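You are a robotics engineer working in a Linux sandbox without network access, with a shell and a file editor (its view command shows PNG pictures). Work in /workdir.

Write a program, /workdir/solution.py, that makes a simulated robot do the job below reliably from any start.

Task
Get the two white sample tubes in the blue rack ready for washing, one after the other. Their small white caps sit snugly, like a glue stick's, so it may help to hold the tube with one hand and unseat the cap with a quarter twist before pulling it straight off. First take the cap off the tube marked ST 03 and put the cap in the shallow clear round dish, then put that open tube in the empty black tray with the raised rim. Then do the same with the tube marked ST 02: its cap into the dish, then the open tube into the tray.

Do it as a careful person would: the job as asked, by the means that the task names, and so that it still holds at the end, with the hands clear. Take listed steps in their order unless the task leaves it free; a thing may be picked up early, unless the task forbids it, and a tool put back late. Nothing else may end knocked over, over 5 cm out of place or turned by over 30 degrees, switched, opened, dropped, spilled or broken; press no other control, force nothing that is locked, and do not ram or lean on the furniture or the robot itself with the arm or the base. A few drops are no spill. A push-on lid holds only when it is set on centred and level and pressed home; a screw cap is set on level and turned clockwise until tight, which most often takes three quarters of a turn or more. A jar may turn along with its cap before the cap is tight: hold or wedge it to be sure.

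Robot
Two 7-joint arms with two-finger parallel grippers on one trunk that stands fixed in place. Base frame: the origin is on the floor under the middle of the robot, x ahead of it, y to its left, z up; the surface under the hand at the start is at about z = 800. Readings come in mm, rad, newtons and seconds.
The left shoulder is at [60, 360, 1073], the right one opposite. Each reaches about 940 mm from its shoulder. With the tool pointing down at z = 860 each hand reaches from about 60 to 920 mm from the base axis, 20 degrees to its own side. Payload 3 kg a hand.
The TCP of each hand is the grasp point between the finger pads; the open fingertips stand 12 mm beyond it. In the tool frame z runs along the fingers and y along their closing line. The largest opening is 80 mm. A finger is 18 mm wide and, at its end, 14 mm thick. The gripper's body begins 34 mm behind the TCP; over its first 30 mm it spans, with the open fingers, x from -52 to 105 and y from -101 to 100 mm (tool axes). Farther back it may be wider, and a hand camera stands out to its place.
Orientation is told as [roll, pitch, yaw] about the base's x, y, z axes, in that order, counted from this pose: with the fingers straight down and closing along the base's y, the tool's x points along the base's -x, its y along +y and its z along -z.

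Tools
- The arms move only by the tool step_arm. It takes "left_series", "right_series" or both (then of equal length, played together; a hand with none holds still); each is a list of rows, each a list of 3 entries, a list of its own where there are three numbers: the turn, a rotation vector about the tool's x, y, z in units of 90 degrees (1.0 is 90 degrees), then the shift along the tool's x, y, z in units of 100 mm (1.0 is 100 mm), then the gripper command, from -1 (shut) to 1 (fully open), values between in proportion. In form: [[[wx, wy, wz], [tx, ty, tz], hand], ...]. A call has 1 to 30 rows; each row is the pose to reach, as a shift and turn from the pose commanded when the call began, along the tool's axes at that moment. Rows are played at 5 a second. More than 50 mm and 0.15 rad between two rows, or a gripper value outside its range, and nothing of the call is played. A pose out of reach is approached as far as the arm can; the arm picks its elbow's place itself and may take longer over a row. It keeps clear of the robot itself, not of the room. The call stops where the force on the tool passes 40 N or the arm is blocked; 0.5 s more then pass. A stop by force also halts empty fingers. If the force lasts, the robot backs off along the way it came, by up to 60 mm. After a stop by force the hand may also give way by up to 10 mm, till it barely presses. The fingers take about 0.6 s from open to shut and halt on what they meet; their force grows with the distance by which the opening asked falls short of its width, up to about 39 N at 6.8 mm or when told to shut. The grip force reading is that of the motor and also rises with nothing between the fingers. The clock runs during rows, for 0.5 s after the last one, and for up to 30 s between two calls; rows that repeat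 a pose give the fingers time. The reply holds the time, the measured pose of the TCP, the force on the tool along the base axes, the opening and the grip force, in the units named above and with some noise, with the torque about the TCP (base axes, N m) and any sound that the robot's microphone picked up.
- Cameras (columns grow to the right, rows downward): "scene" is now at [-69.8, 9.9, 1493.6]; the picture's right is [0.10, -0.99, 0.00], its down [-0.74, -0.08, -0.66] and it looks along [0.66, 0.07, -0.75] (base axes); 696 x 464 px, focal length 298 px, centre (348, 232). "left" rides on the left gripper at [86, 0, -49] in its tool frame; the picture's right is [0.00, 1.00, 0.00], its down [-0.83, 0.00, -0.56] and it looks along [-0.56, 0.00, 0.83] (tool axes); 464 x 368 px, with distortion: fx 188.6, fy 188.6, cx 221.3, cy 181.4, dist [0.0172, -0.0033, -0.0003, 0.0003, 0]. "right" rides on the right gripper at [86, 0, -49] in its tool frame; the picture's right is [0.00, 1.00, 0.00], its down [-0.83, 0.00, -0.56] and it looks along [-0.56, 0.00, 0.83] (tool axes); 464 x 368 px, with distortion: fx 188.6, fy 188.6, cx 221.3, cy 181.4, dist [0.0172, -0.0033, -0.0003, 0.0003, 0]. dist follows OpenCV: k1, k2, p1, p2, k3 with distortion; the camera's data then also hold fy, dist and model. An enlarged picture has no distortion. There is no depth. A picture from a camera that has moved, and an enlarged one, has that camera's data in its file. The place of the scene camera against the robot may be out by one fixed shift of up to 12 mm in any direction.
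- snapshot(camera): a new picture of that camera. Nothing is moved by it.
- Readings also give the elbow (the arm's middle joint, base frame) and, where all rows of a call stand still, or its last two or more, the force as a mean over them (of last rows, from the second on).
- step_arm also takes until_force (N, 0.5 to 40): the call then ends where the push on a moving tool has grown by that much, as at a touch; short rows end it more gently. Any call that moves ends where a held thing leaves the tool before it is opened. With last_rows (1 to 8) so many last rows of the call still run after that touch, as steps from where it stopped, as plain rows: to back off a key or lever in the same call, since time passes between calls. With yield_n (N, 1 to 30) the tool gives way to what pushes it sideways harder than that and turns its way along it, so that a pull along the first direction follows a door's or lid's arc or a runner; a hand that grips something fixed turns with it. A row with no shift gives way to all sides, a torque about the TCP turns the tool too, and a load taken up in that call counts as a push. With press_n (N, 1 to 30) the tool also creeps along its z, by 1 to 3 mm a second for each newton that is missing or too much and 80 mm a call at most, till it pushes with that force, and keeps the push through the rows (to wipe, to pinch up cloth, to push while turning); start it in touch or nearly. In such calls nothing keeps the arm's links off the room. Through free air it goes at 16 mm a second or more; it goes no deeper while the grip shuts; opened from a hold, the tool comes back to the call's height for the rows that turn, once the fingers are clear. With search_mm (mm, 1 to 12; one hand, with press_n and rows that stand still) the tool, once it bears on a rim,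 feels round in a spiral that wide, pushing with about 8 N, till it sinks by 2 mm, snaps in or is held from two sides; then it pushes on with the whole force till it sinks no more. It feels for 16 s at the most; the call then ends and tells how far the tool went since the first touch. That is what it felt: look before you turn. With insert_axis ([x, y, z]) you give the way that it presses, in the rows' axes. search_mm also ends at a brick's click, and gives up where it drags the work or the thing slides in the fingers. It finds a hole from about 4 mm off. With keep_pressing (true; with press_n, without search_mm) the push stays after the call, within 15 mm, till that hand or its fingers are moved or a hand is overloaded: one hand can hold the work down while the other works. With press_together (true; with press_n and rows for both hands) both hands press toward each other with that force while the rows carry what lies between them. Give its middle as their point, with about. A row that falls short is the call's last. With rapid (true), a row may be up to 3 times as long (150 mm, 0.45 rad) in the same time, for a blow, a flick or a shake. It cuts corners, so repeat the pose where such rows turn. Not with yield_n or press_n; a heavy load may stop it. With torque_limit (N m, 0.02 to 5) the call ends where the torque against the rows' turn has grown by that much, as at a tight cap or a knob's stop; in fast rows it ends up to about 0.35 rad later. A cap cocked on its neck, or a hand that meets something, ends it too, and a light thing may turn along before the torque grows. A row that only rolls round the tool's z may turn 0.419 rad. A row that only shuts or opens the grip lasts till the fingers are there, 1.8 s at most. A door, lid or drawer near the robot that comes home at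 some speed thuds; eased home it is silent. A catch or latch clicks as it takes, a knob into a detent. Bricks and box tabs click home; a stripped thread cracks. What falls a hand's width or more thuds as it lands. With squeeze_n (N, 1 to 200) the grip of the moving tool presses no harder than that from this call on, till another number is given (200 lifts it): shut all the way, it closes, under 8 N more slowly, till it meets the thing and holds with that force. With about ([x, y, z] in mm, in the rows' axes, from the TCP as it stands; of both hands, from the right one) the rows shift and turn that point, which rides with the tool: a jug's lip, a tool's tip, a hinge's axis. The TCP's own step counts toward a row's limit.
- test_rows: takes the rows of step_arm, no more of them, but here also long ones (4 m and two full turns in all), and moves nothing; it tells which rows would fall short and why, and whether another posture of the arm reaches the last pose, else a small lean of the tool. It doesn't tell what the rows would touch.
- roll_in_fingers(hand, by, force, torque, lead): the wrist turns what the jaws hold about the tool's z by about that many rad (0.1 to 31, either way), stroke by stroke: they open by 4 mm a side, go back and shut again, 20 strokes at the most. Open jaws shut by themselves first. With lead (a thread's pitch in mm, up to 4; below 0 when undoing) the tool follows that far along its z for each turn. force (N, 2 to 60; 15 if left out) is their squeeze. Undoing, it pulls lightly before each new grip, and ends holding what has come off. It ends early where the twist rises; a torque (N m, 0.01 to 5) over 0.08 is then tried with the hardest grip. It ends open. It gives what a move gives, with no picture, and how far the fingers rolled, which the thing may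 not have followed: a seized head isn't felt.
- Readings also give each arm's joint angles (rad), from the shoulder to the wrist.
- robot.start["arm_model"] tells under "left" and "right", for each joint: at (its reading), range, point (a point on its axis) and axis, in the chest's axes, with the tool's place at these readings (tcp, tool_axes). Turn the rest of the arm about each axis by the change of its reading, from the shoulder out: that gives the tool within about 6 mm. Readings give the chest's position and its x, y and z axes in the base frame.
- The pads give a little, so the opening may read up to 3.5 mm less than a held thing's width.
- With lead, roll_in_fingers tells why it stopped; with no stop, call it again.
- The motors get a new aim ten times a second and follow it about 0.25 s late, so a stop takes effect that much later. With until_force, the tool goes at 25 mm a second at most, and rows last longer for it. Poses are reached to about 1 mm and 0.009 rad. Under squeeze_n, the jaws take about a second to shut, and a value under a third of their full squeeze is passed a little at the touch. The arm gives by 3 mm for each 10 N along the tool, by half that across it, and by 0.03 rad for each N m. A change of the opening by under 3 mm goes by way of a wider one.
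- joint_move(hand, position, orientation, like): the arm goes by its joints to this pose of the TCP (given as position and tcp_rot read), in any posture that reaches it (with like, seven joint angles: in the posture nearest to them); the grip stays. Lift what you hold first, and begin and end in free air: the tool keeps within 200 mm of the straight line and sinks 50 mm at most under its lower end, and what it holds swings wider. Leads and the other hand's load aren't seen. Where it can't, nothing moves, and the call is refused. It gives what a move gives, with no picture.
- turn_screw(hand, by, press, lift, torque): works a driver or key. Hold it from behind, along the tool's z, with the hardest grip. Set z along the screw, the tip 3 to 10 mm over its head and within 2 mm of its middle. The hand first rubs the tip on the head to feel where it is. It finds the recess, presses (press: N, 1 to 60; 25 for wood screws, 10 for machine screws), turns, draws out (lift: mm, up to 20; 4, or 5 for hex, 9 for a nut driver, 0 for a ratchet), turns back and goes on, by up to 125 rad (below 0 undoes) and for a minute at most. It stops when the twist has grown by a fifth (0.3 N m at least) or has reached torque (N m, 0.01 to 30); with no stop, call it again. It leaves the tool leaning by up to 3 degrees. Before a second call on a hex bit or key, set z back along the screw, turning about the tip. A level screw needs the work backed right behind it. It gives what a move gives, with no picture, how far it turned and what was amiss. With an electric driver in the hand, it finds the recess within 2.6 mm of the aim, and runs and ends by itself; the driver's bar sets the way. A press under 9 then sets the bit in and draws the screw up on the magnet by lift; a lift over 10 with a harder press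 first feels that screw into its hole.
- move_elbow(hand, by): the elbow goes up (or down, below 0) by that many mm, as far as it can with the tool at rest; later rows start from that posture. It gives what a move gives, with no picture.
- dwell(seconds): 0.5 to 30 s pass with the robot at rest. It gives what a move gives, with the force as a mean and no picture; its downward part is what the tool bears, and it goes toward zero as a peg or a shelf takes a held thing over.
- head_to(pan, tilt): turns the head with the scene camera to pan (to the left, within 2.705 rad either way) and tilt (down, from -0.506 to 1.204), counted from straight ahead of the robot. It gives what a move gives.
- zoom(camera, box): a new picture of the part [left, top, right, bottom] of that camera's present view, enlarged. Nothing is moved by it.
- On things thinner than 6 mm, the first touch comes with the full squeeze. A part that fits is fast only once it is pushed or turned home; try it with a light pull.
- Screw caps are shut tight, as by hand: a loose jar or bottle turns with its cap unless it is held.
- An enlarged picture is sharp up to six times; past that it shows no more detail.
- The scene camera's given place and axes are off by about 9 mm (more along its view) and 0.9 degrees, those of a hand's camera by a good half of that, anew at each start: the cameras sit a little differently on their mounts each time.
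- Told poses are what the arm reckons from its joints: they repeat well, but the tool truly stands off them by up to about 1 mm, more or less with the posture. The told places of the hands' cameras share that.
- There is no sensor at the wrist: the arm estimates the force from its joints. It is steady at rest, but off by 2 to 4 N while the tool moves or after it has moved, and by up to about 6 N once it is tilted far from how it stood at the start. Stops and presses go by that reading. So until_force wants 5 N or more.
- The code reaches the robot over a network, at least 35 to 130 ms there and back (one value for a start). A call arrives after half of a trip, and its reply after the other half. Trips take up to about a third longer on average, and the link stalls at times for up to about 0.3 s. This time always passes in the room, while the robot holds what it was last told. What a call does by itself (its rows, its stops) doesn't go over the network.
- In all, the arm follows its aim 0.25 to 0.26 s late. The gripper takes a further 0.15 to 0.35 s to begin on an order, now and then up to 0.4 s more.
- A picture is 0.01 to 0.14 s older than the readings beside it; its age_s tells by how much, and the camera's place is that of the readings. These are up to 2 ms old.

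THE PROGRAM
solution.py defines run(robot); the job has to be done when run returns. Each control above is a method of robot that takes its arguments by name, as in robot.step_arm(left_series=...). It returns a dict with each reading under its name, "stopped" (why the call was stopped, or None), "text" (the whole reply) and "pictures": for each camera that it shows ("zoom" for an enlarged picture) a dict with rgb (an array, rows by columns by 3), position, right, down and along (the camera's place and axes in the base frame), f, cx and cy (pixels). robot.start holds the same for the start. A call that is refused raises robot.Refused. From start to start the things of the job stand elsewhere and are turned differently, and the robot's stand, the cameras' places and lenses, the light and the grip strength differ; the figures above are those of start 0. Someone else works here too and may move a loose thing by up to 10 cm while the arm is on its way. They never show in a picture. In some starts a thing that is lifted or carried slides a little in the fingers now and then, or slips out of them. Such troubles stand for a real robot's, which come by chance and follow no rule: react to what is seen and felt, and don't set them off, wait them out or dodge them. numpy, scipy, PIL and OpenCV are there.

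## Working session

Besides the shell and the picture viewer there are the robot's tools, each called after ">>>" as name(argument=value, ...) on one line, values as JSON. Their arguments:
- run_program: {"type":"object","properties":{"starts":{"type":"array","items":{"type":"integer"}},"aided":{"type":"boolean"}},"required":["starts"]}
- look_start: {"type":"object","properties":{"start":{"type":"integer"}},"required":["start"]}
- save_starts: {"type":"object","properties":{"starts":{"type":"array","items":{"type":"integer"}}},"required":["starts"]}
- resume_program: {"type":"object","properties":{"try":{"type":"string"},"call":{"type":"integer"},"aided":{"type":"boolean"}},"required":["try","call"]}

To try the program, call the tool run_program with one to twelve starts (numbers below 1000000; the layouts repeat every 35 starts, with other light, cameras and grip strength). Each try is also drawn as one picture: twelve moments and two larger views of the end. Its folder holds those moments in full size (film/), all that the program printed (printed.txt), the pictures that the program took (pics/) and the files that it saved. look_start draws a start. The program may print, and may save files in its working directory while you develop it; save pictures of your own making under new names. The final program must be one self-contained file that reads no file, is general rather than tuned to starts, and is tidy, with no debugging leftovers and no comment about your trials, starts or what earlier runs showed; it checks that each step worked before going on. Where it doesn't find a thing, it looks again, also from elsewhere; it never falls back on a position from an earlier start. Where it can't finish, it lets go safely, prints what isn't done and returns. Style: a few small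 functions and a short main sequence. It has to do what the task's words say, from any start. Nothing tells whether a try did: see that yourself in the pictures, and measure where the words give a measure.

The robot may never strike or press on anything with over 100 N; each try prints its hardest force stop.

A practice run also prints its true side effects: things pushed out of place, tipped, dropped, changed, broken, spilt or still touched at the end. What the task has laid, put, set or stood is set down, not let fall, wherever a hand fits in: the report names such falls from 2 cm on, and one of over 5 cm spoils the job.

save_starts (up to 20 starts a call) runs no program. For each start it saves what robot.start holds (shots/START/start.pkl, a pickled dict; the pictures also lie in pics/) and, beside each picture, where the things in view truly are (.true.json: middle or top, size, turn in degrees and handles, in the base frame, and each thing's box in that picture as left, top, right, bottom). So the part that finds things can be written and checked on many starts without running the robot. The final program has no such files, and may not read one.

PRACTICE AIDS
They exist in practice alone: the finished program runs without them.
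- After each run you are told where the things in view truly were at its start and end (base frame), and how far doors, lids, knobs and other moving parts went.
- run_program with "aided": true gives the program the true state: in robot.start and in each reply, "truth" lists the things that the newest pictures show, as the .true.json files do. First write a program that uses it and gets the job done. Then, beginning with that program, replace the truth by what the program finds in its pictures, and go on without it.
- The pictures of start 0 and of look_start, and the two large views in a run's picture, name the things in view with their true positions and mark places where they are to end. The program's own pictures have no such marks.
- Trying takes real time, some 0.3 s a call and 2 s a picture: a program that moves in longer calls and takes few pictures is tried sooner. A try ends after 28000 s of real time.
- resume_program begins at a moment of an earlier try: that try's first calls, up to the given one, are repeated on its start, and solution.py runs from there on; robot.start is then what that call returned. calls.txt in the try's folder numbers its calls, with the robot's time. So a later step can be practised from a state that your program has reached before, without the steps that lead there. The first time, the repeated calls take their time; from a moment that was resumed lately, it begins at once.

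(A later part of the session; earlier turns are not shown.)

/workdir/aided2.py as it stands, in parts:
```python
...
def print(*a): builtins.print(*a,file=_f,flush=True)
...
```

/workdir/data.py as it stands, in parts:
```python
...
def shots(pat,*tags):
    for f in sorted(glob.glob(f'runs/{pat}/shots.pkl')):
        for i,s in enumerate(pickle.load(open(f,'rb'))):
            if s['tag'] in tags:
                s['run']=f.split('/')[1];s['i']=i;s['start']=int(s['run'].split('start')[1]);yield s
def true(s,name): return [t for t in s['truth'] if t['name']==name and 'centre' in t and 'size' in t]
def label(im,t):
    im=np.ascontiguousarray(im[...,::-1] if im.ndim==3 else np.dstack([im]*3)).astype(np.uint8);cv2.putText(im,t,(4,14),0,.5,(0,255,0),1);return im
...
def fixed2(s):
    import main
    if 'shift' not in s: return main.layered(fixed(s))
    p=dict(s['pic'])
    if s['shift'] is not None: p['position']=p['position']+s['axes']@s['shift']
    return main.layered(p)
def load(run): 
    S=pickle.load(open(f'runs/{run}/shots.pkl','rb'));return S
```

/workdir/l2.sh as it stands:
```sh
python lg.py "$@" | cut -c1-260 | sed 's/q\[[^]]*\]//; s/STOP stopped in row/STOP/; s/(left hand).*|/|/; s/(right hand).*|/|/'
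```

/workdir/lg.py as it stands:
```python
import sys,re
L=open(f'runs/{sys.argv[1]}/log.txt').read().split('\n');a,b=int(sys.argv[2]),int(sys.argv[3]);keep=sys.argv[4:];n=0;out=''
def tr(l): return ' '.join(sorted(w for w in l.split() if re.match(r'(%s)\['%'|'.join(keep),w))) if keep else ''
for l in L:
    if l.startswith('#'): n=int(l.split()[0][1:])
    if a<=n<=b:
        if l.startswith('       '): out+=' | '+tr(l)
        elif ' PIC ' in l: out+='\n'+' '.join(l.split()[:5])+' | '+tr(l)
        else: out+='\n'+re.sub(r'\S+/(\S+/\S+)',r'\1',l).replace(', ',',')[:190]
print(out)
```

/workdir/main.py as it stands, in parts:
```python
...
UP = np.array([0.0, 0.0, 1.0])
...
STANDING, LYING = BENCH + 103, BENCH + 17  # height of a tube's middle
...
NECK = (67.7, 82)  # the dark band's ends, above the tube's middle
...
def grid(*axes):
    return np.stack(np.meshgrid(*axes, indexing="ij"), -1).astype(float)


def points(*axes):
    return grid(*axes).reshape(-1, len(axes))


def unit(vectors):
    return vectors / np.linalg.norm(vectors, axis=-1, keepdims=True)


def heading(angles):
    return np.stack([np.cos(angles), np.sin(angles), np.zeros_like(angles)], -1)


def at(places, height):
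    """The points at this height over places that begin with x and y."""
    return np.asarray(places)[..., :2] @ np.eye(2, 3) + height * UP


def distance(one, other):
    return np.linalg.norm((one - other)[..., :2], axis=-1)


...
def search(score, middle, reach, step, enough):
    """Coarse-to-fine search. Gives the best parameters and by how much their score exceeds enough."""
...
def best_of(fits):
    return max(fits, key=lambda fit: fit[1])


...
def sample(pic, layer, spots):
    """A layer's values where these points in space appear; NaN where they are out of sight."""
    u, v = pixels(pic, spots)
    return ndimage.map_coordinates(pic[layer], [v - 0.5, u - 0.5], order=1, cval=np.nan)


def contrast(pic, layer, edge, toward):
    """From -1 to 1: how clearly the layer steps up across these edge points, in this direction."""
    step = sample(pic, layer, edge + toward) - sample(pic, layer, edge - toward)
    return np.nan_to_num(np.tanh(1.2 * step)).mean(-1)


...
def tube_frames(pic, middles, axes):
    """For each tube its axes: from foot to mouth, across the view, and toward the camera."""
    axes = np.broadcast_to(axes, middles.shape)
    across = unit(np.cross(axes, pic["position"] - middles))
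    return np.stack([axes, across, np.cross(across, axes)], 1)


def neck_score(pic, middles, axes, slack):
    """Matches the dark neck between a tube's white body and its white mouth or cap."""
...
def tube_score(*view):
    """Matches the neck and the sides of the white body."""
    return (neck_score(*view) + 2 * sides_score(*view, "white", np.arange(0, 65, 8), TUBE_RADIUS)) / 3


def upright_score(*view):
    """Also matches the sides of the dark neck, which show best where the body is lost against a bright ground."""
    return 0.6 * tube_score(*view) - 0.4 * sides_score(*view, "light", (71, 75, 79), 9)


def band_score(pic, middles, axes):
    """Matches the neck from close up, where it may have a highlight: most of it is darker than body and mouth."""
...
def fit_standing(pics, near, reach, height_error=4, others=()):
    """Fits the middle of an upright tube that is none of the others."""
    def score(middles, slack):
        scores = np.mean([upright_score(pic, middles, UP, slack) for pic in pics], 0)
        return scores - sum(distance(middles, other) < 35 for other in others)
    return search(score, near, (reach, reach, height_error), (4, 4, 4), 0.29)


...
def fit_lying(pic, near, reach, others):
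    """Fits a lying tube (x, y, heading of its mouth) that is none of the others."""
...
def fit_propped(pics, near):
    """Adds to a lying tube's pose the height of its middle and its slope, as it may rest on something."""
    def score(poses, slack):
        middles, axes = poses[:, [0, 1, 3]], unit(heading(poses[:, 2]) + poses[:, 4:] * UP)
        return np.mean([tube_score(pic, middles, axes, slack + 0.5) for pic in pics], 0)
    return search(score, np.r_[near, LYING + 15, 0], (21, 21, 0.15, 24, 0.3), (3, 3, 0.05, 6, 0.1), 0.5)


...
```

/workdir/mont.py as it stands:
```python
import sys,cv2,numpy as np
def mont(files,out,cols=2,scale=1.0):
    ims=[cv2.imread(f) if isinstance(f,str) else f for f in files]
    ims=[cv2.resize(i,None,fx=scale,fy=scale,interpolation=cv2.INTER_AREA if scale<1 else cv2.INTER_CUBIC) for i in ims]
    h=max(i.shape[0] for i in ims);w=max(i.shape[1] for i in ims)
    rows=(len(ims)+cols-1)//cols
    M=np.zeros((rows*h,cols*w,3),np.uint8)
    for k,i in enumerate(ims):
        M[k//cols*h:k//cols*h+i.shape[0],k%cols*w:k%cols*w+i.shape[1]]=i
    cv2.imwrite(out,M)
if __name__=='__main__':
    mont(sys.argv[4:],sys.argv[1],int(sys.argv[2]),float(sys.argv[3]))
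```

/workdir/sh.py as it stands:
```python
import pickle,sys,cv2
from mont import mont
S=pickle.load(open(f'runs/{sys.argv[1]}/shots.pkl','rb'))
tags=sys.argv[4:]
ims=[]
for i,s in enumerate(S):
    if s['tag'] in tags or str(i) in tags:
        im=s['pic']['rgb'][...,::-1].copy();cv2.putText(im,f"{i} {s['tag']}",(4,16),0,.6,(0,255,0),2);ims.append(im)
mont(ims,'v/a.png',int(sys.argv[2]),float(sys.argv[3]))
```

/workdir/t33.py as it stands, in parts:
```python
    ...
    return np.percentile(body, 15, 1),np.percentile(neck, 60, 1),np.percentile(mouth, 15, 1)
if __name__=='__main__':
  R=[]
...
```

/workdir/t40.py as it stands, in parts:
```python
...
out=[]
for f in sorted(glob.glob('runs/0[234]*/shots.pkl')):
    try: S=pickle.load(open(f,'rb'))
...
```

```bash
cd /workdir; sh l2.sh 046_start128 1 50 tube | cut -c1-200 | head -70; echo; sh l2.sh 047_start124 14 32 tube | cut -c1-200
```

```text
#1 160.2 right survey/overview head_to [479.2,-399.2,1220.5] F [1.2,0.3,1.3] w 31.5 0.0   | tube[555,-125,895]/-109/0 tube[736,-102,903]/-80/0
#2 PIC 0 scene survey/overview | tube[555,-125,895]/-109/0 tube[736,-102,903]/-80/0
   FIT fit_rack [728.5,-305.75,1.39] -0.08
   FIT fit_rack [746.5,-63.25,1.59] 0.15
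#3 163.4 right survey/overview head_to [479.2,-399.2,1220.5] F [1.6,0.7,0.8] w 31.5 0.0   | tube[555,-125,895]/-109/0 tube[736,-102,903]/-80/0
#4 PIC 1 scene find_dish/survey/overview | tube[555,-125,895]/-109/0 tube[736,-102,903]/-80/0
#5 PIC 2 scene find_dish/survey/best_of | tube[555,-125,895]/-109/0 tube[736,-102,903]/-80/0
#7 PIC 3 scene find_dish/survey/best_of | tube[555,-125,895]/-109/0 tube[736,-102,903]/-80/0
   FIT fit_dish [487.03,-235.31,814.0] 0.33
#9 PIC 4 scene find_dish/survey/best_of | tube[555,-125,895]/-109/0 tube[736,-102,903]/-80/0
#11 PIC 5 scene find_dish/survey/best_of | tube[555,-125,895]/-109/0 tube[736,-102,903]/-80/0
#13 PIC 6 scene find_dish/survey/best_of | tube[555,-125,895]/-109/0 tube[736,-102,903]/-80/0
#15 PIC 7 scene find_dish/survey/best_of | tube[555,-125,895]/-109/0 tube[736,-102,903]/-80/0
#17 PIC 8 scene find_dish/survey/best_of | tube[555,-125,895]/-109/0 tube[736,-102,903]/-80/0
#19 PIC 9 scene find_dish/survey/best_of | tube[555,-125,895]/-109/0 tube[736,-102,903]/-80/0
#21 173.7 right survey/overview head_to [479.2,-399.2,1220.5] F [3.3,0.8,-0.1] w 31.5 0.0   | tube[555,-125,895]/-109/0 tube[736,-102,903]/-80/0
#22 PIC 10 scene put_tube/survey/overview | tube[555,-125,895]/-109/0 tube[736,-102,903]/-80/0
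   FIT fit_tray [524.38,261.25,2.4] 0.47
   FIT fit_tray [542.5,280.0,2.38] 0.02
   FIT fit_tray [704.38,-80.0,1.57] -0.07
   FIT fit_tray [580.0,213.12,2.42] -0.06
#23 177.3 right take_tube/overview head_to [479.2,-399.2,1220.5] F [3.3,0.3,0.3] w 31.5 0.0   | tube[555,-125,895]/-109/0 tube[736,-102,903]/-80/0
#24 PIC 11 scene put_tube/take_tube/overview | tube[555,-125,895]/-109/0 tube[736,-102,903]/-80/0
#25 178.5 right survey/overview head_to [479.2,-399.2,1220.5] F [3.2,0.1,0.2] w 31.5 0.0   | tube[555,-125,895]/-109/0 tube[736,-102,903]/-80/0
#26 PIC 12 scene face_rack/survey/overview | tube[555,-125,895]/-109/0 tube[736,-102,903]/-80/0
   FIT fit_rack [746.5,-63.25,1.59] 0.15
#27 183.7 left face_rack/jump joint_move [576.5,-3.9,1059.4] F [-2.6,0.2,-0.5] w 0.0 30.0   | tube[555,-125,895]/-109/0 tube[736,-102,903]/-80/0
#28 185.1 left face_rack/fingers  [576.6,-3.4,1059.7] F [-2.0,0.7,0.9] w 50.3 0.1   | tube[555,-125,895]/-109/0 tube[736,-102,903]/-80/0
#29 PIC 13 left take_tube/find_tube/face_rack | tube[555,-125,895]/-109/0 tube[736,-102,903]/-80/0
   FIT fit_rack [732.25,-76.0,1.57] 0.3
#30 187.0 left landing_place/look_from  [452.4,4.2,1059.8] F [-1.9,1.4,-0.6] w 50.3 0.0   | tube[555,-125,895]/-109/0 tube[736,-102,903]/-80/0
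#31 PIC 14 left find_tube/landing_place/look_from | tube[555,-125,895]/-109/0 tube[736,-102,903]/-80/0
#32 188.5 left landing_place/look_from  [452.6,-136.2,1060.0] F [-2.2,1.0,-0.4] w 50.3 0.1   | tube[555,-125,895]/-109/0 tube[736,-102,903]/-80/0
#33 PIC 15 left find_tube/landing_place/look_from | tube[555,-125,895]/-109/0 tube[736,-102,903]/-80/0
   FIT fit_standing [599.25,-87.75,924.0] -0.08
#34 200.1 left inspect/views_of  [647.5,-111.0,920.1] F [-2.3,2.4,0.3] w 50.3 0.0   | tube[667,-135,835]/-88/81 tube[736,-102,903]/-80/0
#35 PIC 16 left find_tube/inspect/views_of | tube[667,-135,835]/-88/81 tube[736,-102,903]/-80/0
#37 204.2 left inspect/views_of  [647.0,-195.3,919.1] F [-2.1,-0.7,-0.2] w 50.3 0.1   | tube[667,-135,835]/-88/81 tube[736,-102,903]/-80/0
#38 PIC 17 left find_tube/inspect/views_of | tube[667,-135,835]/-88/81 tube[736,-102,903]/-80/0
   FIT fit_standing [752.25,-179.0,907.0] -0.15
   FIT fit_standing [752.25,-179.0,907.25] -0.09
   FIT fit_leaning [768.0,-194.62,735.75,-183.0] -0.09
#40 206.5 left park_left/leave_rack  [608.0,-194.8,919.7] F [0.1,1.1,1.5] w 50.3 0.1   | tube[667,-135,835]/-88/81 tube[736,-102,903]/-80/0
#41 208.4 left park_left/leave_rack  [561.3,-15.8,1059.3] F [-0.4,0.4,0.3] w 50.3 0.0   | tube[667,-135,835]/-88/81 tube[736,-102,903]/-80/0
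#42 211.4 left park_left/jump joint_move [469.8,400.6,1179.3] F [-0.6,-0.9,0.7] w 50.3 0.1   | tube[667,-135,835]/-88/81 tube[736,-102,903]/-80/0
#43 212.5 right pick_up_tube/overview head_to [479.0,-399.7,1220.7] F [2.0,0.8,0.7] w 31.5 0.2   | tube[667,-135,835]/-88/81 tube[736,-102,903]/-80/0
#44 PIC 18 scene take_tube/pick_up_tube/overview | tube[667,-135,835]/-88/81 tube[736,-102,903]/-80/0
#45 215.9 right swing_over/jump joint_move [758.0,-162.9,1060.9] F [1.1,0.3,-0.4] w 31.5 0.0   | tube[667,-135,835]/-88/81 tube[736,-102,903]/-80/0
#46 PIC 19 right take_tube/pick_up_tube/lift_lying | tube[667,-135,835]/-88/81 tube[736,-102,903]/-80/0
   FIT fit_lying [692.0,-128.0,0.12] 0.15
#47 221.2 right swing_over/jump joint_move [667.1,-130.9,1059.9] F [2.1,1.1,-1.1] w 31.5 0.1   | tube[667,-135,835]/-88/81 tube[736,-102,903]/-80/0
#48 222.7 right lift_lying/look_from  [699.4,-198.0,1060.1] F [1.5,0.3,1.7] w 80.1 0.0   | tube[667,-135,835]/-88/81 tube[736,-102,903]/-80/0
#49 PIC 20 right pick_up_tube/lift_lying/look_from | tube[667,-135,835]/-88/81 tube[736,-102,903]/-80/0


#15 PIC 7 scene find_dish/survey/best_of | tube[719,-217,933]/-99/0 tube[735,-149,903]/-80/0
#17 PIC 8 scene find_dish/survey/best_of | tube[719,-217,933]/-99/0 tube[735,-149,903]/-80/0
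#19 PIC 9 scene find_dish/survey/best_of | tube[719,-217,933]/-99/0 tube[735,-149,903]/-80/0
#21 149.8 right survey/overview head_to [479.5,-400.7,1218.9] F [0.8,-2.6,0.6] w 30.7 0.1   | tube[719,-217,933]/-99/0 tube[735,-149,903]/-80/0
#22 PIC 10 scene put_tube/survey/overview | tube[719,-217,933]/-99/0 tube[735,-149,903]/-80/0
   FIT fit_tray [535.62,81.25,1.77] 0.39
   FIT fit_tray [693.12,-93.12,1.55] -0.04
   FIT fit_tray [580.0,51.25,0.19] -0.0
#23 152.7 right take_tube/overview head_to [479.5,-400.7,1218.9] F [1.0,-2.6,0.6] w 30.7 0.0   | tube[719,-217,933]/-99/0 tube[735,-149,903]/-80/0
#24 PIC 11 scene put_tube/take_tube/overview | tube[719,-217,933]/-99/0 tube[735,-149,903]/-80/0
#25 153.9 right survey/overview head_to [479.5,-400.7,1218.9] F [0.9,-2.6,0.6] w 30.7 0.2   | tube[719,-217,933]/-99/0 tube[735,-149,903]/-80/0
#26 PIC 12 scene face_rack/survey/overview | tube[719,-217,933]/-99/0 tube[735,-149,903]/-80/0
   FIT fit_rack [735.25,-113.5,1.56] 0.11
#27 158.2 left face_rack/jump joint_move [565.2,-53.7,1060.4] F [0.8,-0.3,-0.8] w 0.0 23.8   | tube[719,-217,933]/-99/0 tube[735,-149,903]/-80/0
#28 159.8 left face_rack/fingers  [565.1,-53.7,1060.3] F [1.4,0.3,0.0] w 50.5 0.1   | tube[719,-217,933]/-99/0 tube[735,-149,903]/-80/0
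#29 PIC 13 left take_tube/find_tube/face_rack | tube[719,-217,933]/-99/0 tube[735,-149,903]/-80/0
   FIT fit_rack [731.5,-119.5,1.57] 0.21
#30 161.3 left landing_place/look_from  [451.7,-38.4,1059.9] F [1.8,-0.6,0.6] w 50.5 0.0   | tube[719,-217,933]/-99/0 tube[735,-149,903]/-80/0
#31 PIC 14 left find_tube/landing_place/look_from | tube[719,-217,933]/-99/0 tube[735,-149,903]/-80/0
#32 162.8 left landing_place/look_from  [450.7,-180.3,1060.2] F [1.9,-0.9,0.8] w 50.5 0.0   | tube[719,-217,933]/-99/0 tube[735,-149,903]/-80/0
```

```bash
cd /workdir && cat > t44.py <<'E'
from data import *
from main import *
ims=[]
for r in('046_start128','047_start124'):
    S=load(r);V=[fixed2(S[14]),fixed2(S[15])]
    for t in true(S[14],'sample tube'):
        c=np.array(t['centre'],float)
        print(r,c,fit_standing(V,c,8),[(neck_score(v,c[None],UP,.25),tube_score(v,c[None],UP,.25),upright_score(v,c[None],UP,.25),upright_score(v,c[None],UP,2),upright_score(v,c[None],UP,4)) for v in V])
    ims+=[label(v['rgb'],r) for v in V]
cv2.imwrite('v/a.png',np.hstack(ims))
E
python3 t44.py; grep -m2 "fit_standing" runs/047_start124/log.txt
```

```text
046_start128 [ 555. -125.  895.] (array([ 553.75, -127.75,  892.5 ]), np.float32(-0.06679283)) [(array([0.48903465], dtype=float32), array([0.11720371], dtype=float32), array([0.0580813], dtype=float32), array([0.11795251], dtype=float32), array([0.25963295], dtype=float32)), (array([0.49348226], dtype=float32), array([0.13288395], dtype=float32), array([0.07985471], dtype=float32), array([0.06320982], dtype=float32), array([0.09943761], dtype=float32))]
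046_start128 [ 736. -102.  903.] (array([ 736.  , -105.75,  903.25]), np.float32(-0.04315278)) [(array([0.47965544], dtype=float32), array([0.13412416], dtype=float32), array([0.11242071], dtype=float32), array([0.19057849], dtype=float32), array([0.30117577], dtype=float32)), (array([0.56445295], dtype=float32), array([0.14862889], dtype=float32), array([0.09584398], dtype=float32), array([0.13357076], dtype=float32), array([0.24230681], dtype=float32))]
047_start124 [ 719. -217.  933.] (array([ 718.75, -219.75,  933.  ]), np.float32(-0.042337492)) [(array([0.611514], dtype=float32), array([0.21421362], dtype=float32), array([0.17380214], dtype=float32), array([0.3166294], dtype=float32), array([0.46913087], dtype=float32)), (array([0.6914035], dtype=float32), array([0.21412013], dtype=float32), array([0.1626047], dtype=float32), array([0.24681978], dtype=float32), array([0.3148426], dtype=float32))]
047_start124 [ 735. -149.  903.] (array([ 733.5, -152. ,  903.5]), np.float32(-0.04866302)) [(array([0.54951715], dtype=float32), array([0.14845948], dtype=float32), array([0.13836403], dtype=float32), array([0.21176614], dtype=float32), array([0.2793118], dtype=float32)), (array([0.5946572], dtype=float32), array([0.17915905], dtype=float32), array([0.13599047], dtype=float32), array([0.23500675], dtype=float32), array([0.34667027], dtype=float32))]
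   FIT fit_standing [718.75, -219.75, 933.0] -0.04
   FIT fit_standing [744.5, -234.0, 900.25] -0.21
```

View /workdir/v/a.png

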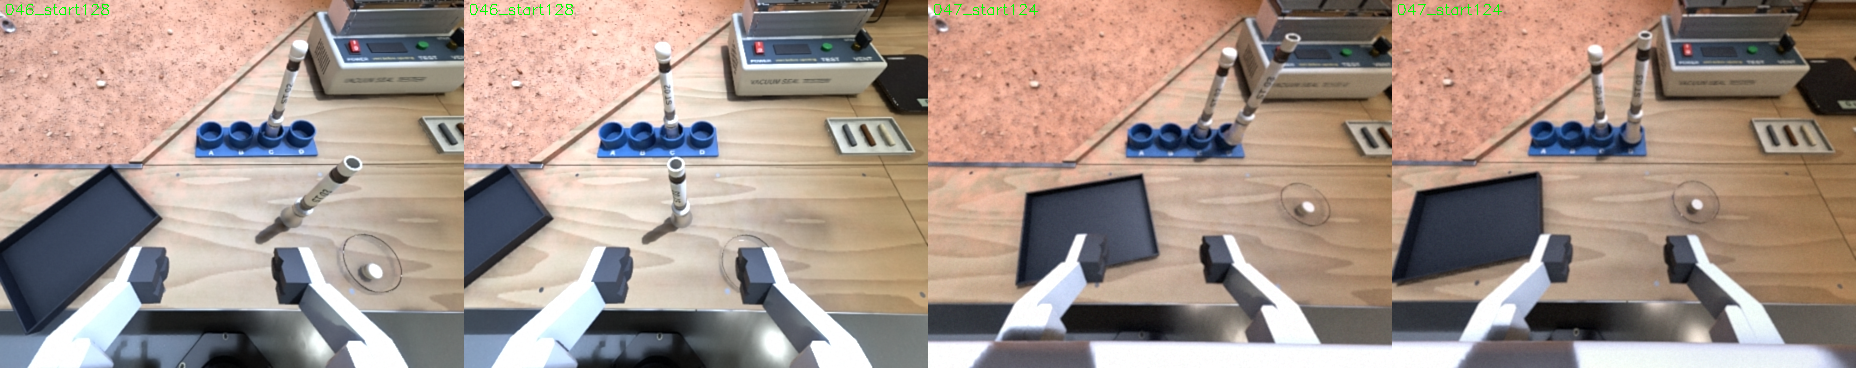

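```bash
cd /workdir && cat > t44.py <<'E'
from data import *
from main import *
import time
for r in('046_start128','047_start124'):
  S=load(r)
  for i in [i for i in range(len(S)-1) if S[i]['path'][-2:]==['landing_place','look_from']==S[i+1]['path'][-2:]][:3]:
    V=[fixed2(S[i]),fixed2(S[i+1])];T=[np.array(t['centre'],float) for t in true(S[i],'sample tube')]
    st=[c for c in T if c[2]==903];seat=st[0]+[0,-66,0]
    for name,f in(('up',lambda p,m,s:upright_score(p,m,UP,s+2.5)),('up+band',lambda p,m,s:upright_score(p,m,UP,s+2.5)+.5*band_score(p,m,UP))):
      o=[]
      for others in(st,T):
        t0=time.time()
        o+=search(lambda m,s:np.min([f(p,m,s) for p in V],0)-sum(distance(m,o)<35 for o in others),seat+[-100,0,12],(152,152,20),(4,4,4),0)
      print(r,i,name,[t.tolist() for t in T if t[2]!=903],*[np.round(v,2) for v in o],round(time.time()-t0,1))
E
python3 t44.py; sh l2.sh 046_start128 49 140 tube | grep -v "survey\|overview\|park\|fit_tray\|fit_rack" | cut -c1-170 | head -60
```

```text
046_start128 14 up [[555.0, -125.0, 895.0]] [597.5 -88.5 922. ] 0.41 [597.5 -88.5 922. ] 0.41 0.7
046_start128 14 up+band [[555.0, -125.0, 895.0]] [ 695.25 -110.    933.25] 0.64 [ 695.25 -110.    933.25] 0.64 1.5
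046_start128 28 up [[523.0, -36.0, 814.0]] [596.75 -87.   923.5 ] 0.4 [596.75 -87.   923.5 ] 0.4 0.7
046_start128 28 up+band [[523.0, -36.0, 814.0]] [602.  -87.5 920. ] 0.76 [602.  -87.5 920. ] 0.76 1.4
046_start128 48 up [[523.0, -36.0, 814.0]] [596.75 -88.5  924.  ] 0.39 [596.75 -88.5  924.  ] 0.39 0.7
046_start128 48 up+band [[523.0, -36.0, 814.0]] [ 701.25 -112.75  930.5 ] 0.61 [ 701.25 -112.75  930.5 ] 0.61 1.4
047_start124 14 up [[719.0, -217.0, 933.0]] [ 735.5 -233.5  922. ] 0.41 [ 697.5  -154.75  931.5 ] 0.31 0.7
047_start124 14 up+band [[719.0, -217.0, 933.0]] [ 733.5 -232.   925. ] 0.89 [ 695.75 -156.75  933.25] 0.65 1.3
047_start124 26 up [[719.0, -217.0, 933.0]] [ 721.5  -219.75  930.  ] 0.46 [ 697.25 -155.    932.  ] 0.3 0.7
047_start124 26 up+band [[719.0, -217.0, 933.0]] [ 719.75 -219.5   931.5 ] 0.95 [ 694.   -155.75  934.25] 0.67 1.5
047_start124 38 up [[719.0, -217.0, 933.0]] [ 722.25 -220.25  929.75] 0.45 [ 747.75 -237.25  915.75] 0.39 0.8
047_start124 38 up+band [[719.0, -217.0, 933.0]] [ 721.25 -220.    931.  ] 0.94 [ 697.25 -157.5   932.5 ] 0.67 1.7

#49 PIC 20 right pick_up_tube/lift_lying/look_from | tube[667,-135,835]/-88/81 tube[736,-102,903]/-80/0
#51 224.2 right lift_lying/look_from  [684.5,-58.4,1059.6] F [1.3,-0.1,-1.3] w 80.1 0.0   | tube[667,-135,835]/-88/81 tube[736,-102,903]/-80/0
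#52 PIC 21 right pick_up_tube/lift_lying/look_from | tube[667,-135,835]/-88/81 tube[736,-102,903]/-80/0
   FIT fit_propped [671.0,-133.81,-0.01,836.5,0.07] 0.14
#54 230.4 right lift_lying/fingers  [684.2,-58.0,1059.7] F [2.2,-0.7,0.3] w 34.5 0.0   | tube[667,-135,835]/-88/81 tube[736,-102,903]/-80/0
#55 231.3 right pick_up_tube/lift_lying  [680.7,-133.8,1059.9] F [3.0,1.1,-0.3] w 34.5 0.1   | tube[667,-135,835]/-88/81 tube[736,-102,903]/-80/0
#56 239.6 right lift_lying/lower  [682.1,-135.2,867.7] F [1.8,0.3,0.8] w 34.5 0.1   | tube[667,-135,835]/-88/81 tube[736,-102,903]/-80/0
#57 242.4 right lift_lying/lower  [681.1,-133.6,837.3] F [0.2,-0.1,-0.1] w 34.5 0.1   | tube[667,-135,835]/-88/81 tube[736,-102,903]/-80/0
#58 243.9 right grasp/fingers  [681.2,-133.4,837.5] F [1.3,-0.1,-0.8] w 17.2 41.1   | tube[667,-133,835]/-88/81 tube[736,-102,903]/-80/0
#59 245.7 right lift_lying/rise  [680.2,-133.9,1060.4] F [1.5,-0.1,-2.2] w 17.2 40.9   | tube[666,-133,1058]/-88/81 tube[736,-102,903]/-80/0
#60 247.1 right swing_over/jump joint_move [537.5,-35.6,1059.9] F [2.5,-0.1,-0.5] w 17.2 41.0   | tube[523,-35,1059]/-89/85 tube[736,-102,903]/-80/0
#61 256.3 right pass_to_left/lower  [537.9,-36.0,844.5] F [1.9,2.1,0.9] w 17.2 40.9   | tube[523,-36,843]/-89/85 tube[736,-102,903]/-80/0
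#62 259.1 right pass_to_left/lower  [537.4,-35.7,814.5] F [2.7,-0.5,4.0] w 16.7 40.6   | tube[523,-36,815]/-91/93 tube[736,-102,903]/-80/0
#63 260.2 right pass_to_left/fingers  [537.1,-35.7,813.3] F [2.1,-1.1,0.7] w 31.6 0.0   | tube[523,-36,814]/-91/94 tube[736,-102,903]/-80/0
#66 267.1 left swing_over/jump joint_move [560.0,-11.2,1059.9] F [0.1,-0.6,-1.0] w 50.3 0.2   | tube[523,-36,814]/-91/94 tube[736,-102,903]/-80/0
#67 PIC 22 left put_tube/pass_to_left/lift_lying | tube[523,-36,814]/-91/94 tube[736,-102,903]/-80/0
   FIT fit_lying [526.75,-35.25,0.01] -0.03
#68 271.6 left swing_over/jump joint_move [552.1,-35.1,1060.1] F [-2.0,-1.3,-2.4] w 50.3 0.1   | tube[523,-36,814]/-91/94 tube[736,-102,903]/-80/0
#69 273.4 left lift_lying/look_from  [526.4,34.1,1059.4] F [-0.3,0.3,-0.5] w 50.3 0.0   | tube[523,-36,814]/-91/94 tube[736,-102,903]/-80/0
#70 PIC 23 left pass_to_left/lift_lying/look_from | tube[523,-36,814]/-91/94 tube[736,-102,903]/-80/0
#72 275.7 left lift_lying/look_from  [526.7,-103.6,1061.1] F [-0.5,0.1,-0.6] w 50.3 0.0   | tube[523,-36,814]/-91/94 tube[736,-102,903]/-80/0
#73 PIC 24 left pass_to_left/lift_lying/look_from | tube[523,-36,814]/-91/94 tube[736,-102,903]/-80/0
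   FIT fit_propped [524.5,-38.62,0.01,814.38,-0.06] -0.03
TROUBLE the tube is not where it was laid
#80 290.9 left face_rack/jump joint_move [576.3,-3.4,1060.1] F [-0.2,-1.3,-0.4] w 50.3 0.0   | tube[523,-36,814]/-91/94 tube[736,-102,903]/-80/0
#81 291.8 left face_rack/fingers  [576.3,-3.4,1060.0] F [-0.6,-1.7,-0.5] w 50.3 0.0   | tube[523,-36,814]/-91/94 tube[736,-102,903]/-80/0
#82 PIC 27 left take_tube/find_tube/face_rack | tube[523,-36,814]/-91/94 tube[736,-102,903]/-80/0
#83 293.7 left landing_place/look_from  [454.0,4.5,1060.1] F [-1.6,0.3,0.2] w 50.3 0.0   | tube[523,-36,814]/-91/94 tube[736,-102,903]/-80/0
#84 PIC 28 left find_tube/landing_place/look_from | tube[523,-36,814]/-91/94 tube[736,-102,903]/-80/0
#85 295.1 left landing_place/look_from  [451.4,-136.3,1059.8] F [-1.9,2.2,-0.2] w 50.3 0.0   | tube[523,-36,814]/-91/94 tube[736,-102,903]/-80/0
#86 PIC 29 left find_tube/landing_place/look_from | tube[523,-36,814]/-91/94 tube[736,-102,903]/-80/0
   FIT fit_standing [601.75,-87.25,920.75] -0.08
#87 306.7 left inspect/views_of  [649.1,-110.2,921.5] F [-1.1,-1.2,-0.6] w 50.3 0.0   | tube[523,-36,814]/-91/94 tube[736,-102,903]/-80/0
#88 PIC 30 left find_tube/inspect/views_of | tube[523,-36,814]/-91/94 tube[736,-102,903]/-80/0
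#90 310.8 left inspect/views_of  [648.0,-194.5,920.0] F [-1.1,1.4,0.2] w 50.3 0.1   | tube[523,-36,814]/-91/94 tube[736,-102,903]/-80/0
#91 PIC 31 left find_tube/inspect/views_of | tube[523,-36,814]/-91/94 tube[736,-102,903]/-80/0
   FIT fit_standing [753.0,-177.25,907.0] -0.15
   FIT fit_standing [753.0,-177.25,907.5] -0.13
   FIT fit_leaning [768.25,-187.5,736.0,-174.75] -0.09
#98 321.8 left swing_over/jump joint_move [586.2,-4.2,1061.1] F [-0.1,-0.6,0.3] w 50.3 0.2   | tube[523,-36,814]/-91/94 tube[736,-102,903]/-80/0
#99 PIC 33 left take_tube/pick_up_tube/lift_lying | tube[523,-36,814]/-91/94 tube[736,-102,903]/-80/0
   FIT fit_lying [527.25,-34.75,0.02] -0.03
#100 326.8 left swing_over/jump joint_move [552.6,-34.3,1060.1] F [-1.0,-0.8,0.6] w 50.3 0.1   | tube[523,-36,814]/-91/94 tube[736,-102,903]/-80/0
#101 328.7 left lift_lying/look_from  [525.6,35.0,1059.7] F [-1.4,-0.5,-0.8] w 50.3 0.1   | tube[523,-36,814]/-91/94 tube[736,-102,903]/-80/0
#102 PIC 34 left pick_up_tube/lift_lying/look_from | tube[523,-36,814]/-91/94 tube[736,-102,903]/-80/0
#104 330.9 left lift_lying/look_from  [529.4,-104.6,1060.6] F [-1.3,-1.9,0.5] w 50.3 0.0   | tube[523,-36,814]/-91/94 tube[736,-102,903]/-80/0
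#105 PIC 35 left pick_up_tube/lift_lying/look_from | tube[523,-36,814]/-91/94 tube[736,-102,903]/-80/0
   FIT fit_propped [524.62,-38.5,0.01,813.25,-0.06] -0.02
#108 340.6 left swing_over/jump joint_move [554.7,-92.0,1060.6] F [-1.5,-1.9,0.8] w 50.3 0.1   | tube[523,-36,814]/-91/94 tube[736,-102,903]/-80/0
#109 PIC 36 left take_tube/pick_up_tube/lift_lying | tube[523,-36,814]/-91/94 tube[736,-102,903]/-80/0
   FIT fit_lying [525.75,-36.0,0.02] 0.06
#110 346.2 left swing_over/jump joint_move [550.9,-35.5,1060.0] F [-1.3,0.0,0.9] w 50.3 0.0   | tube[523,-36,814]/-91/94 tube[736,-102,903]/-80/0
#111 347.1 left lift_lying/look_from  [524.6,34.0,1060.0] F [-0.9,-2.0,-2.1] w 50.3 0.1   | tube[523,-36,814]/-91/94 tube[736,-102,903]/-80/0
#112 PIC 37 left pick_up_tube/lift_lying/look_from | tube[523,-36,814]/-91/94 tube[736,-102,903]/-80/0
#114 348.7 left lift_lying/look_from  [526.5,-105.9,1059.8] F [-0.9,-1.7,1.6] w 50.3 0.1   | tube[523,-36,814]/-91/94 tube[736,-102,903]/-80/0
#115 PIC 38 left pick_up_tube/lift_lying/look_from | tube[523,-36,814]/-91/94 tube[736,-102,903]/-80/0
   FIT fit_propped [524.62,-38.44,0.01,811.38,-0.06] -0.03
#118 359.1 left swing_over/jump joint_move [506.5,-8.3,1060.6] F [-1.1,-1.2,0.3] w 50.3 0.1   | tube[523,-36,814]/-91/94 tube[736,-102,903]/-80/0
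#119 PIC 39 left take_tube/pick_up_tube/lift_lying | tube[523,-36,814]/-91/94 tube[736,-102,903]/-80/0
```

```bash
cd /workdir && python3 sh.py 046_start128 3 1.3 22 23 24; cat t36.py; ls runs | tr '\n' ' ' | cut -c1-100; grep -l lift_lying runs/*/log.txt | tr '\n' ' '; grep -l pick_up_tube runs/*/log.txt | tr '\n' ' '
```

```text
from data import *
import main,time
from main import *
def score(pic,poses,slack,foot):
    m,ax=at(poses,LYING),heading(poses[:,2])-0.06*UP;slack+=1.5
    s=tube_score(pic,m,ax,slack)
    if not foot: return s
    fr=tube_frames(pic,m,ax);f=0
    for side in(-1,1):
        edge=m[:,None]+np.r_[points(np.arange(-80,-44,7),[11.5*side],[0]),points([-33,-28],[14*side],[0])]@fr
        f=f+contrast(pic,'white',edge,-side*slack*fr[:,1:2])/2
    return (3*s+f)/4
R={0:[],1:[]};L=[]
for s in shots('0[23]*','put_tube','pick_up_tube'):
    if s['cam']!='left' or s['run']<'021': continue
    T=[t for t in true(s,'sample tube') if t['tilt']>60 and t['centre'][2]<840]
    if not T: continue
    t=min(T,key=lambda t:np.linalg.norm(np.array(t['centre'])[:2]-s['pos'][:2]));c=np.array(t['centre'],float);p=fixed2(s);o=''
    if np.linalg.norm(c[:2]-s['pos'][:2])>120: continue
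    s['c']=c;s['t']=t;L.append(s)
    for foot in(0,1):
        b,q=search(lambda a,k:score(p,a,k,foot),at(c,0),(16,16,3.3),(4,4,.08),0)
        f,qf=search(lambda a,k:score(p,a,k,foot),at(b,b[2]+np.pi),(70,70,.2),(4,4,.08),0)
        R[foot].append((q,qf));o+=f' {np.round(b-c)[:2]} {q:.2f} {qf:.2f} {(f-b)@heading(b[2]):.0f}|'
    if t['tilt']!=94 or q<.62 or R[0][-1][0]-R[0][-1][1]<.12: print(s['run'],s['i'],t['tilt'],o)
for k in R: A=np.array(R[k]);print(k,len(A),A.min(0).round(2),A.mean(0).round(2),A.max(0).round(2),(A[:,0]-A[:,1]).min().round(2))
pickle.dump(L,open('lying.pkl','wb'))
003_start0 004_start0 005_start0 006_start0 007_start0 008_start0 009_start0 009_start14 009_start5 
runs/044_start117/log.txt runs/045_start122/log.txt runs/045_start123/log.txt runs/045_start124/log.txt runs/045_start125/log.txt runs/045_start126/log.txt runs/045_start127/log.txt runs/045_start129/log.txt runs/046_start128/log.txt runs/047_start124/log.txt runs/048_start122/log.txt runs/024_start49/log.txt runs/024_start50/log.txt runs/027_start53/log.txt runs/030_start79/log.txt runs/035_start86/log.txt runs/036_start86/log.txt runs/038_start53/log.txt runs/040_start49/log.txt runs/041_start79/log.txt runs/043_start106/log.txt runs/043_start117/log.txt runs/043_start118/log.txt runs/044_start117/log.txt runs/045_start122/log.txt runs/045_start123/log.txt runs/045_start124/log.txt runs/045_start125/log.txt runs/045_start126/log.txt runs/045_start127/log.txt runs/045_start129/log.txt runs/046_start128/log.txt runs/047_start124/log.txt runs/048_start122/log.txt 
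```

View /workdir/v/a.png

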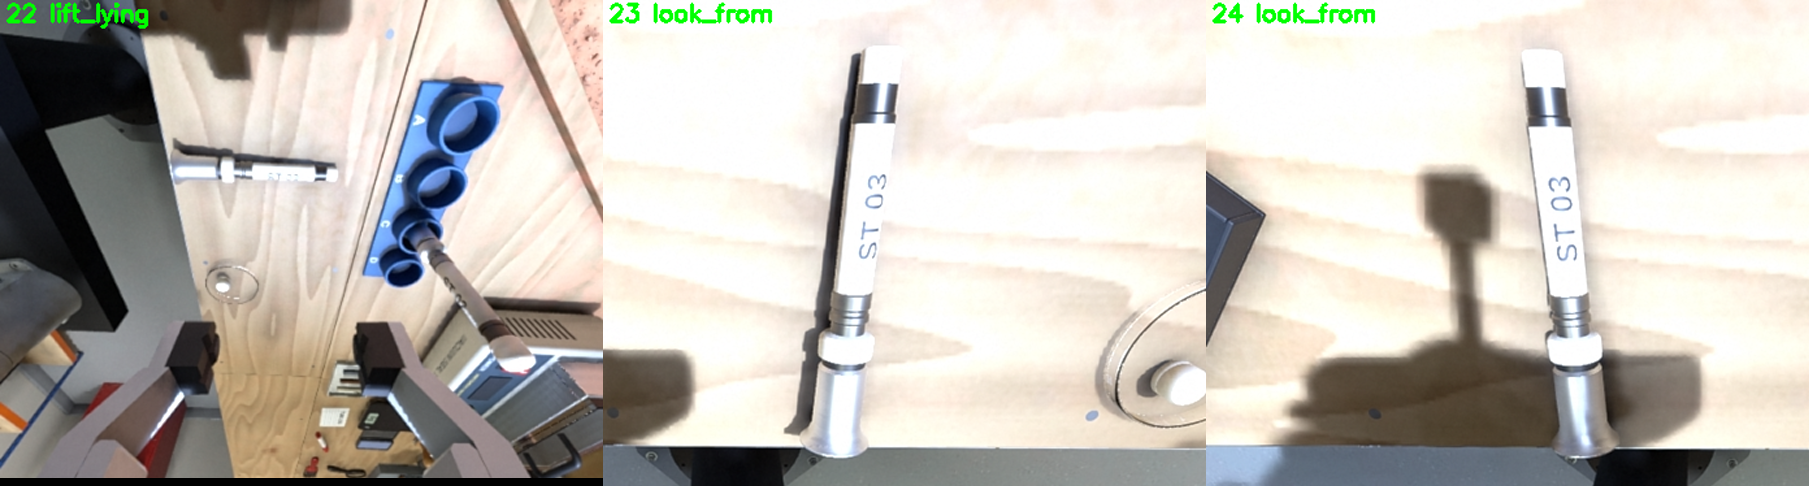

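```bash
cd /workdir && rm -f lying.pkl; cat > t45.py <<'E'
from data import *
from main import *
L=[];PR=[];LP=[]
for f in sorted(glob.glob('runs/0[234]*/shots.pkl')):
    run=f.split('/')[1]
    if run<'027': continue
    S=pickle.load(open(f,'rb'));n=0;k=0
    for i,s in enumerate(S):
        s['run']=run;s['i']=i
        if s['cam']=='scene' or 'shift' not in s: continue
        full=s['pic']['rgb'].shape[:2]==(368,464) and 'dist' in s['pic']
        if s['tag'] in('put_tube','pick_up_tube','lift_lying') and full:
            n+=1
            if n<=8: L.append(s)
        if 'lift_lying' in s['path'][-2:] and not full and i and S[i-1]['path']==s['path'] and 'dist' not in S[i-1]['pic']:
            k+=1
            if k<=4: PR.append((S[i-1],s))
print(len(L),len(PR));pickle.dump((L,PR),open('lying.pkl','wb'))
hs=np.arange(-100,101,1.);prof=[]
for a,b in PR:
    T=[t for t in true(b,'sample tube') if t['tilt']>60 and distance(np.array(t['centre']),(a['pos']+b['pos'])/2)<40]
    if not T: continue
    c=np.array(T[0]['centre'],float);V=[fixed2(a),fixed2(b)];x=a['axes'][:,0];h=np.arctan2(x[1],x[0])
    q,m=best_of(fit_propped(V,np.r_[c[:2],h+k]) for k in(0,np.pi))
    ax=unit(heading(q[2])+q[4]*UP);mid=q[[0,1,3]]
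    print(a['run'],a['i'],(mid-c).round(1),round(m,2))
    for v in V:
        fr=tube_frames(v,mid[None],ax)[0];p=np.median(sample(v,'light',mid+grid(hs,np.arange(-6,7,2),[7])[:,:,0]@fr),1);prof.append(p-np.nanpercentile(p[100:165],80))
P=np.array(prof);print([(int(h),round(float(v),1)) for h,v in zip(hs[::2],np.nanmedian(P,0)[::2])])
im=np.uint8(np.clip(np.nan_to_num(P)*110+230,0,255));im=cv2.resize(im,None,fx=6,fy=8,interpolation=0);im=label(im,'')
for h in range(-100,101,20): cv2.putText(im,str(h),((h+100)*6,14),0,.4,(0,0,255),1);im[:30,(h+100)*6+3]=(0,0,255)
cv2.imwrite('v/a.png',im)
E
python3 t45.py
```

```text
185 21
044_start117 13 [ 3.8 -0.9  5.2] 0.14
044_start117 17 [-0.4 -4.3  5.6] 0.25
045_start122 65 [-1.1  0.4  0.4] 0.16
045_start122 74 [-1.1  0.4 -0.4] 0.16
045_start122 83 [-0.9  0.4 -0.4] 0.16
045_start122 92 [-0.8  0.4  1.1] 0.16
045_start123 61 [-0.2  2.4 -0.8] 0.26
045_start125 65 [-0.6 -1.3  0.8] 0.21
045_start126 42 [2.1 0.9 2.2] 0.09
045_start126 45 [ 1.3 -0.9  0.4] 0.18
045_start127 42 [-2.1 -1.7  0.6] 0.08
045_start129 61 [ 0.4 -3.6  1.5] 0.28
045_start129 64 [ 1.7 -0.9  1.9] 0.3
046_start128 20 [-1.1  1.3 -0.8] 0.25
046_start128 23 [ 1.5 -2.6  0.4] -0.03
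046_start128 34 [ 1.5 -2.6 -0.8] -0.02
046_start128 37 [ 1.7 -2.4 -2.6] -0.03
048_start122 20 [-0.9  0.4  1.5] 0.14
[(-100, -0.5), (-98, -0.4), (-96, -0.3), (-94, -0.1), (-92, -0.1), (-90, -0.0), (-88, -0.0), (-86, -0.0), (-84, -0.0), (-82, -0.0), (-80, -0.0), (-78, -0.0), (-76, -0.0), (-74, -0.0), (-72, -0.0), (-70, -0.0), (-68, -0.0), (-66, -0.0), (-64, -0.0), (-62, -0.0), (-60, -0.0), (-58, -0.0), (-56, -0.0), (-54, -0.0), (-52, -0.2), (-50, -0.4), (-48, -0.7), (-46, -0.7), (-44, -0.1), (-42, -0.0), (-40, -0.0), (-38, -0.0), (-36, -0.0), (-34, -0.0), (-32, -0.1), (-30, -0.6), (-28, -0.8), (-26, -0.8), (-24, -0.8), (-22, -0.6), (-20, -0.7), (-18, -0.7), (-16, -0.7), (-14, -0.6), (-12, -0.5), (-10, -0.5), (-8, -0.5), (-6, -0.0), (-4, -0.0), (-2, -0.0), (0, -0.0), (2, -0.0), (4, -0.0), (6, -0.0), (8, -0.0), (10, -0.0), (12, -0.0), (14, -0.0), (16, -0.0), (18, -0.0), (20, -0.0), (22, -0.0), (24, -0.0), (26, -0.0), (28, -0.0), (30, -0.0), (32, -0.0), (34, -0.0), (36, -0.0), (38, -0.0), (40, -0.0), (42, -0.0), (44, -0.0), (46, -0.0), (48, -0.0), (50, -0.0), (52, -0.0), (54, -0.0), (56, -0.0), (58, -0.0), (60, -0.0), (62, -0.0), (64, -0.0), (66, -0.0), (68, -0.9), (70, -1.1), (72, -1.3), (74, -1.2), (76, -1.3), (78, -1.2), (80, -1.2), (82, -0.6), (84, -0.0), (86, -0.0), (88, -0.0), (90, -0.0), (92, -0.0), (94, -0.0), (96, -0.6), (98, -0.5), (100, -0.4)]
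```

View /workdir/v/a.png

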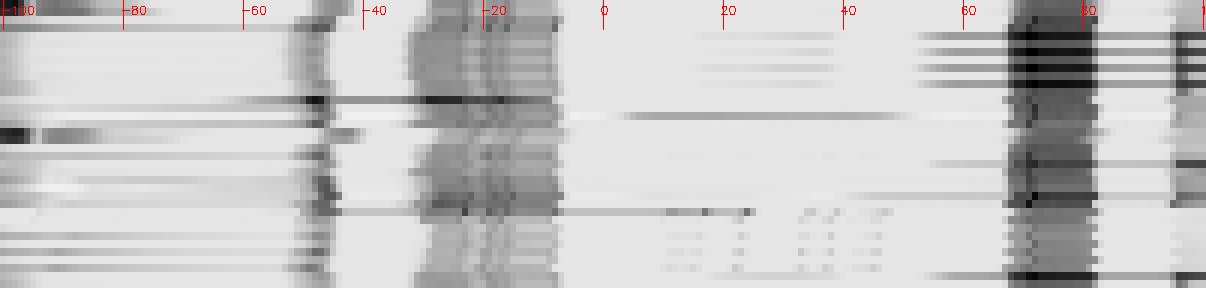

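```bash
cd /workdir && cat > t46.py <<'E'
from data import *
import main,sys,time
from main import *
def band(pic,middles,axes,ends):
    frames=tube_frames(pic,middles,axes)
    below,dark,above=[sample(pic,'light',middles[:,None]+points(np.linspace(*span,4),np.arange(-6,7,3),[7])@frames) for span in((ends[0]-11,ends[0]-3),(ends[0]+2,ends[1]-3),(ends[1]+2,ends[1]+11))]
    white=np.minimum(np.percentile(below,15,1),np.percentile(above,15,1))
    return np.nan_to_num(np.tanh(3*(white-np.percentile(dark,60,1))))
def edges(pic,middles,axes,slack,ends):
    frames,scores=tube_frames(pic,middles,axes),[]
    for height,w in zip(ends,(-1,1)):
        edge=middles[:,None]+[[height,-5,7],[height,0,8.5],[height,5,7]]@frames
        scores+=[contrast(pic,'light',edge,w*gap*frames[:,:1]) for gap in(max(slack,1),7)]
    return np.mean(scores,0)
old=main.tube_score;W=(-31,-7.5)
VAR={'old':old,'edge':lambda *v:(3*old(*v)+2*edges(*v,W))/5,'band':lambda *v:(2*old(*v)+np.maximum(band(*v[:3],NECK),0)+np.maximum(band(*v[:3],W),0))/4}
if __name__=='__main__':
  L,PR=pickle.load(open('lying.pkl','rb'))
  for name in sys.argv[1:]:
    main.tube_score=VAR[name];R=[];t0=time.time()
    for j,s in enumerate(L):
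        if s['tag']=='put_tube' and j%3: continue
        p=fixed2(s);T=[t for t in true(s,'sample tube') if t['tilt']>60 and t['centre'][2]<845]
        near=at(s['pos']-25*s['axes'][:,0],0);T.sort(key=lambda t:distance(np.array(t['centre']),near))
        pose=[search(lambda a,k:old(p,at(a,LYING),heading(a[:,2])-.06*UP,k+1.5),at(t['centre'],0),(8,8,3.3),(4,4,.08),0)[0] for t in T]
        has=T and abs(pose[0]-near)[:2].max()<85
        q,m=fit_lying(p,near,90,pose[1:]) if has else (near,9)
        f,mf=fit_lying(p,near,90,pose+([q] if has else []))
        R.append((round(float(m+.55),2),round(float(mf+.55),2),s['run'],s['i'],s['tag'],round(distance(q,np.array(T[0]['centre']))) if has else 0,T[0]['tilt'] if has else 0))
    print('==',name,len(R),round((time.time()-t0)/len(R),1));print(*sorted(R)[:8],sep='\n');print('false',*sorted(R,key=lambda r:-r[1])[:5],sep='\n');print('err',*sorted(R,key=lambda r:-r[5])[:6],sep='\n')
    o=[]
    for a,b in PR:
        T=[t for t in true(b,'sample tube') if t['tilt']>60 and distance(np.array(t['centre']),(a['pos']+b['pos'])/2)<40]
        c=np.array(T[0]['centre'],float) if T else (a['pos']+b['pos'])/2;V=[fixed2(a),fixed2(b)];x=a['axes'][:,0];h=np.arctan2(x[1],x[0])
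        F=sorted([fit_propped(V,np.r_[c[:2],h+k]) for k in(0,np.pi)],key=lambda f:-f[1]);q,m=F[0]
        o.append(f"{m+.5:.2f}/{F[1][1]+.5:.2f}/{np.linalg.norm(q[[0,1,3]]-c) if T else -1:.0f}")
    print(*o,flush=True)
E
(timeout 560 python3 t46.py old edge > o1.txt 2>&1 &) ; timeout 560 python3 t46.py band > o2.txt 2>&1; sleep 5; cat o1.txt o2.txt
```

```text
== old 108 2.3
(0.52, 0.33, '046_start128', 22, 'lift_lying', 4, 94)
(0.52, 0.44, '046_start128', 33, 'lift_lying', 4, 94)
(0.52, 0.45, '046_start128', 53, 'lift_lying', 4, 94)
(0.54, 0.39, '046_start128', 39, 'lift_lying', 4, 94)
(0.61, 0.34, '046_start128', 56, 'lift_lying', 2, 94)
(0.61, 0.35, '046_start128', 36, 'lift_lying', 3, 94)
(0.62, 0.28, '045_start126', 41, 'lift_lying', 2, 93)
(0.63, 0.49, '041_start79', 8, 'pick_up_tube', 2, 94)
false
(0.72, 0.71, '043_start117', 98, 'pick_up_tube', 2, 93)
(0.72, 0.7, '043_start117', 70, 'pick_up_tube', 1, 93)
(0.72, 0.7, '043_start117', 77, 'pick_up_tube', 2, 93)
(0.72, 0.7, '043_start117', 84, 'pick_up_tube', 2, 93)
(0.72, 0.68, '043_start117', 91, 'pick_up_tube', 1, 93)
err
(0.65, 0.55, '040_start49', 5, 'pick_up_tube', 20, 79)
(0.77, 0.51, '038_start53', 4, 'pick_up_tube', 12, 80)
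(0.79, 0.52, '036_start86', 3, 'pick_up_tube', 10, 87)
(0.81, 0.57, '035_start86', 63, 'pick_up_tube', 8, 87)
(0.7, 0.38, '044_start117', 16, 'lift_lying', 6, 94)
(0.86, 0.53, '043_start118', 63, 'pick_up_tube', 5, 99)
0.64/0.30/7 0.75/0.47/7 0.66/0.32/1 0.66/0.32/1 0.66/0.32/1 0.66/0.31/1 0.76/0.51/3 0.33/0.06/-1 0.71/0.37/2 0.59/0.26/3 0.68/0.28/2 0.58/0.26/3 0.78/0.25/4 0.80/0.44/3 0.75/0.30/2 0.47/0.20/3 0.48/0.28/3 0.47/0.27/4 0.25/0.11/-1 0.31/0.12/-1 0.64/0.29/2
```

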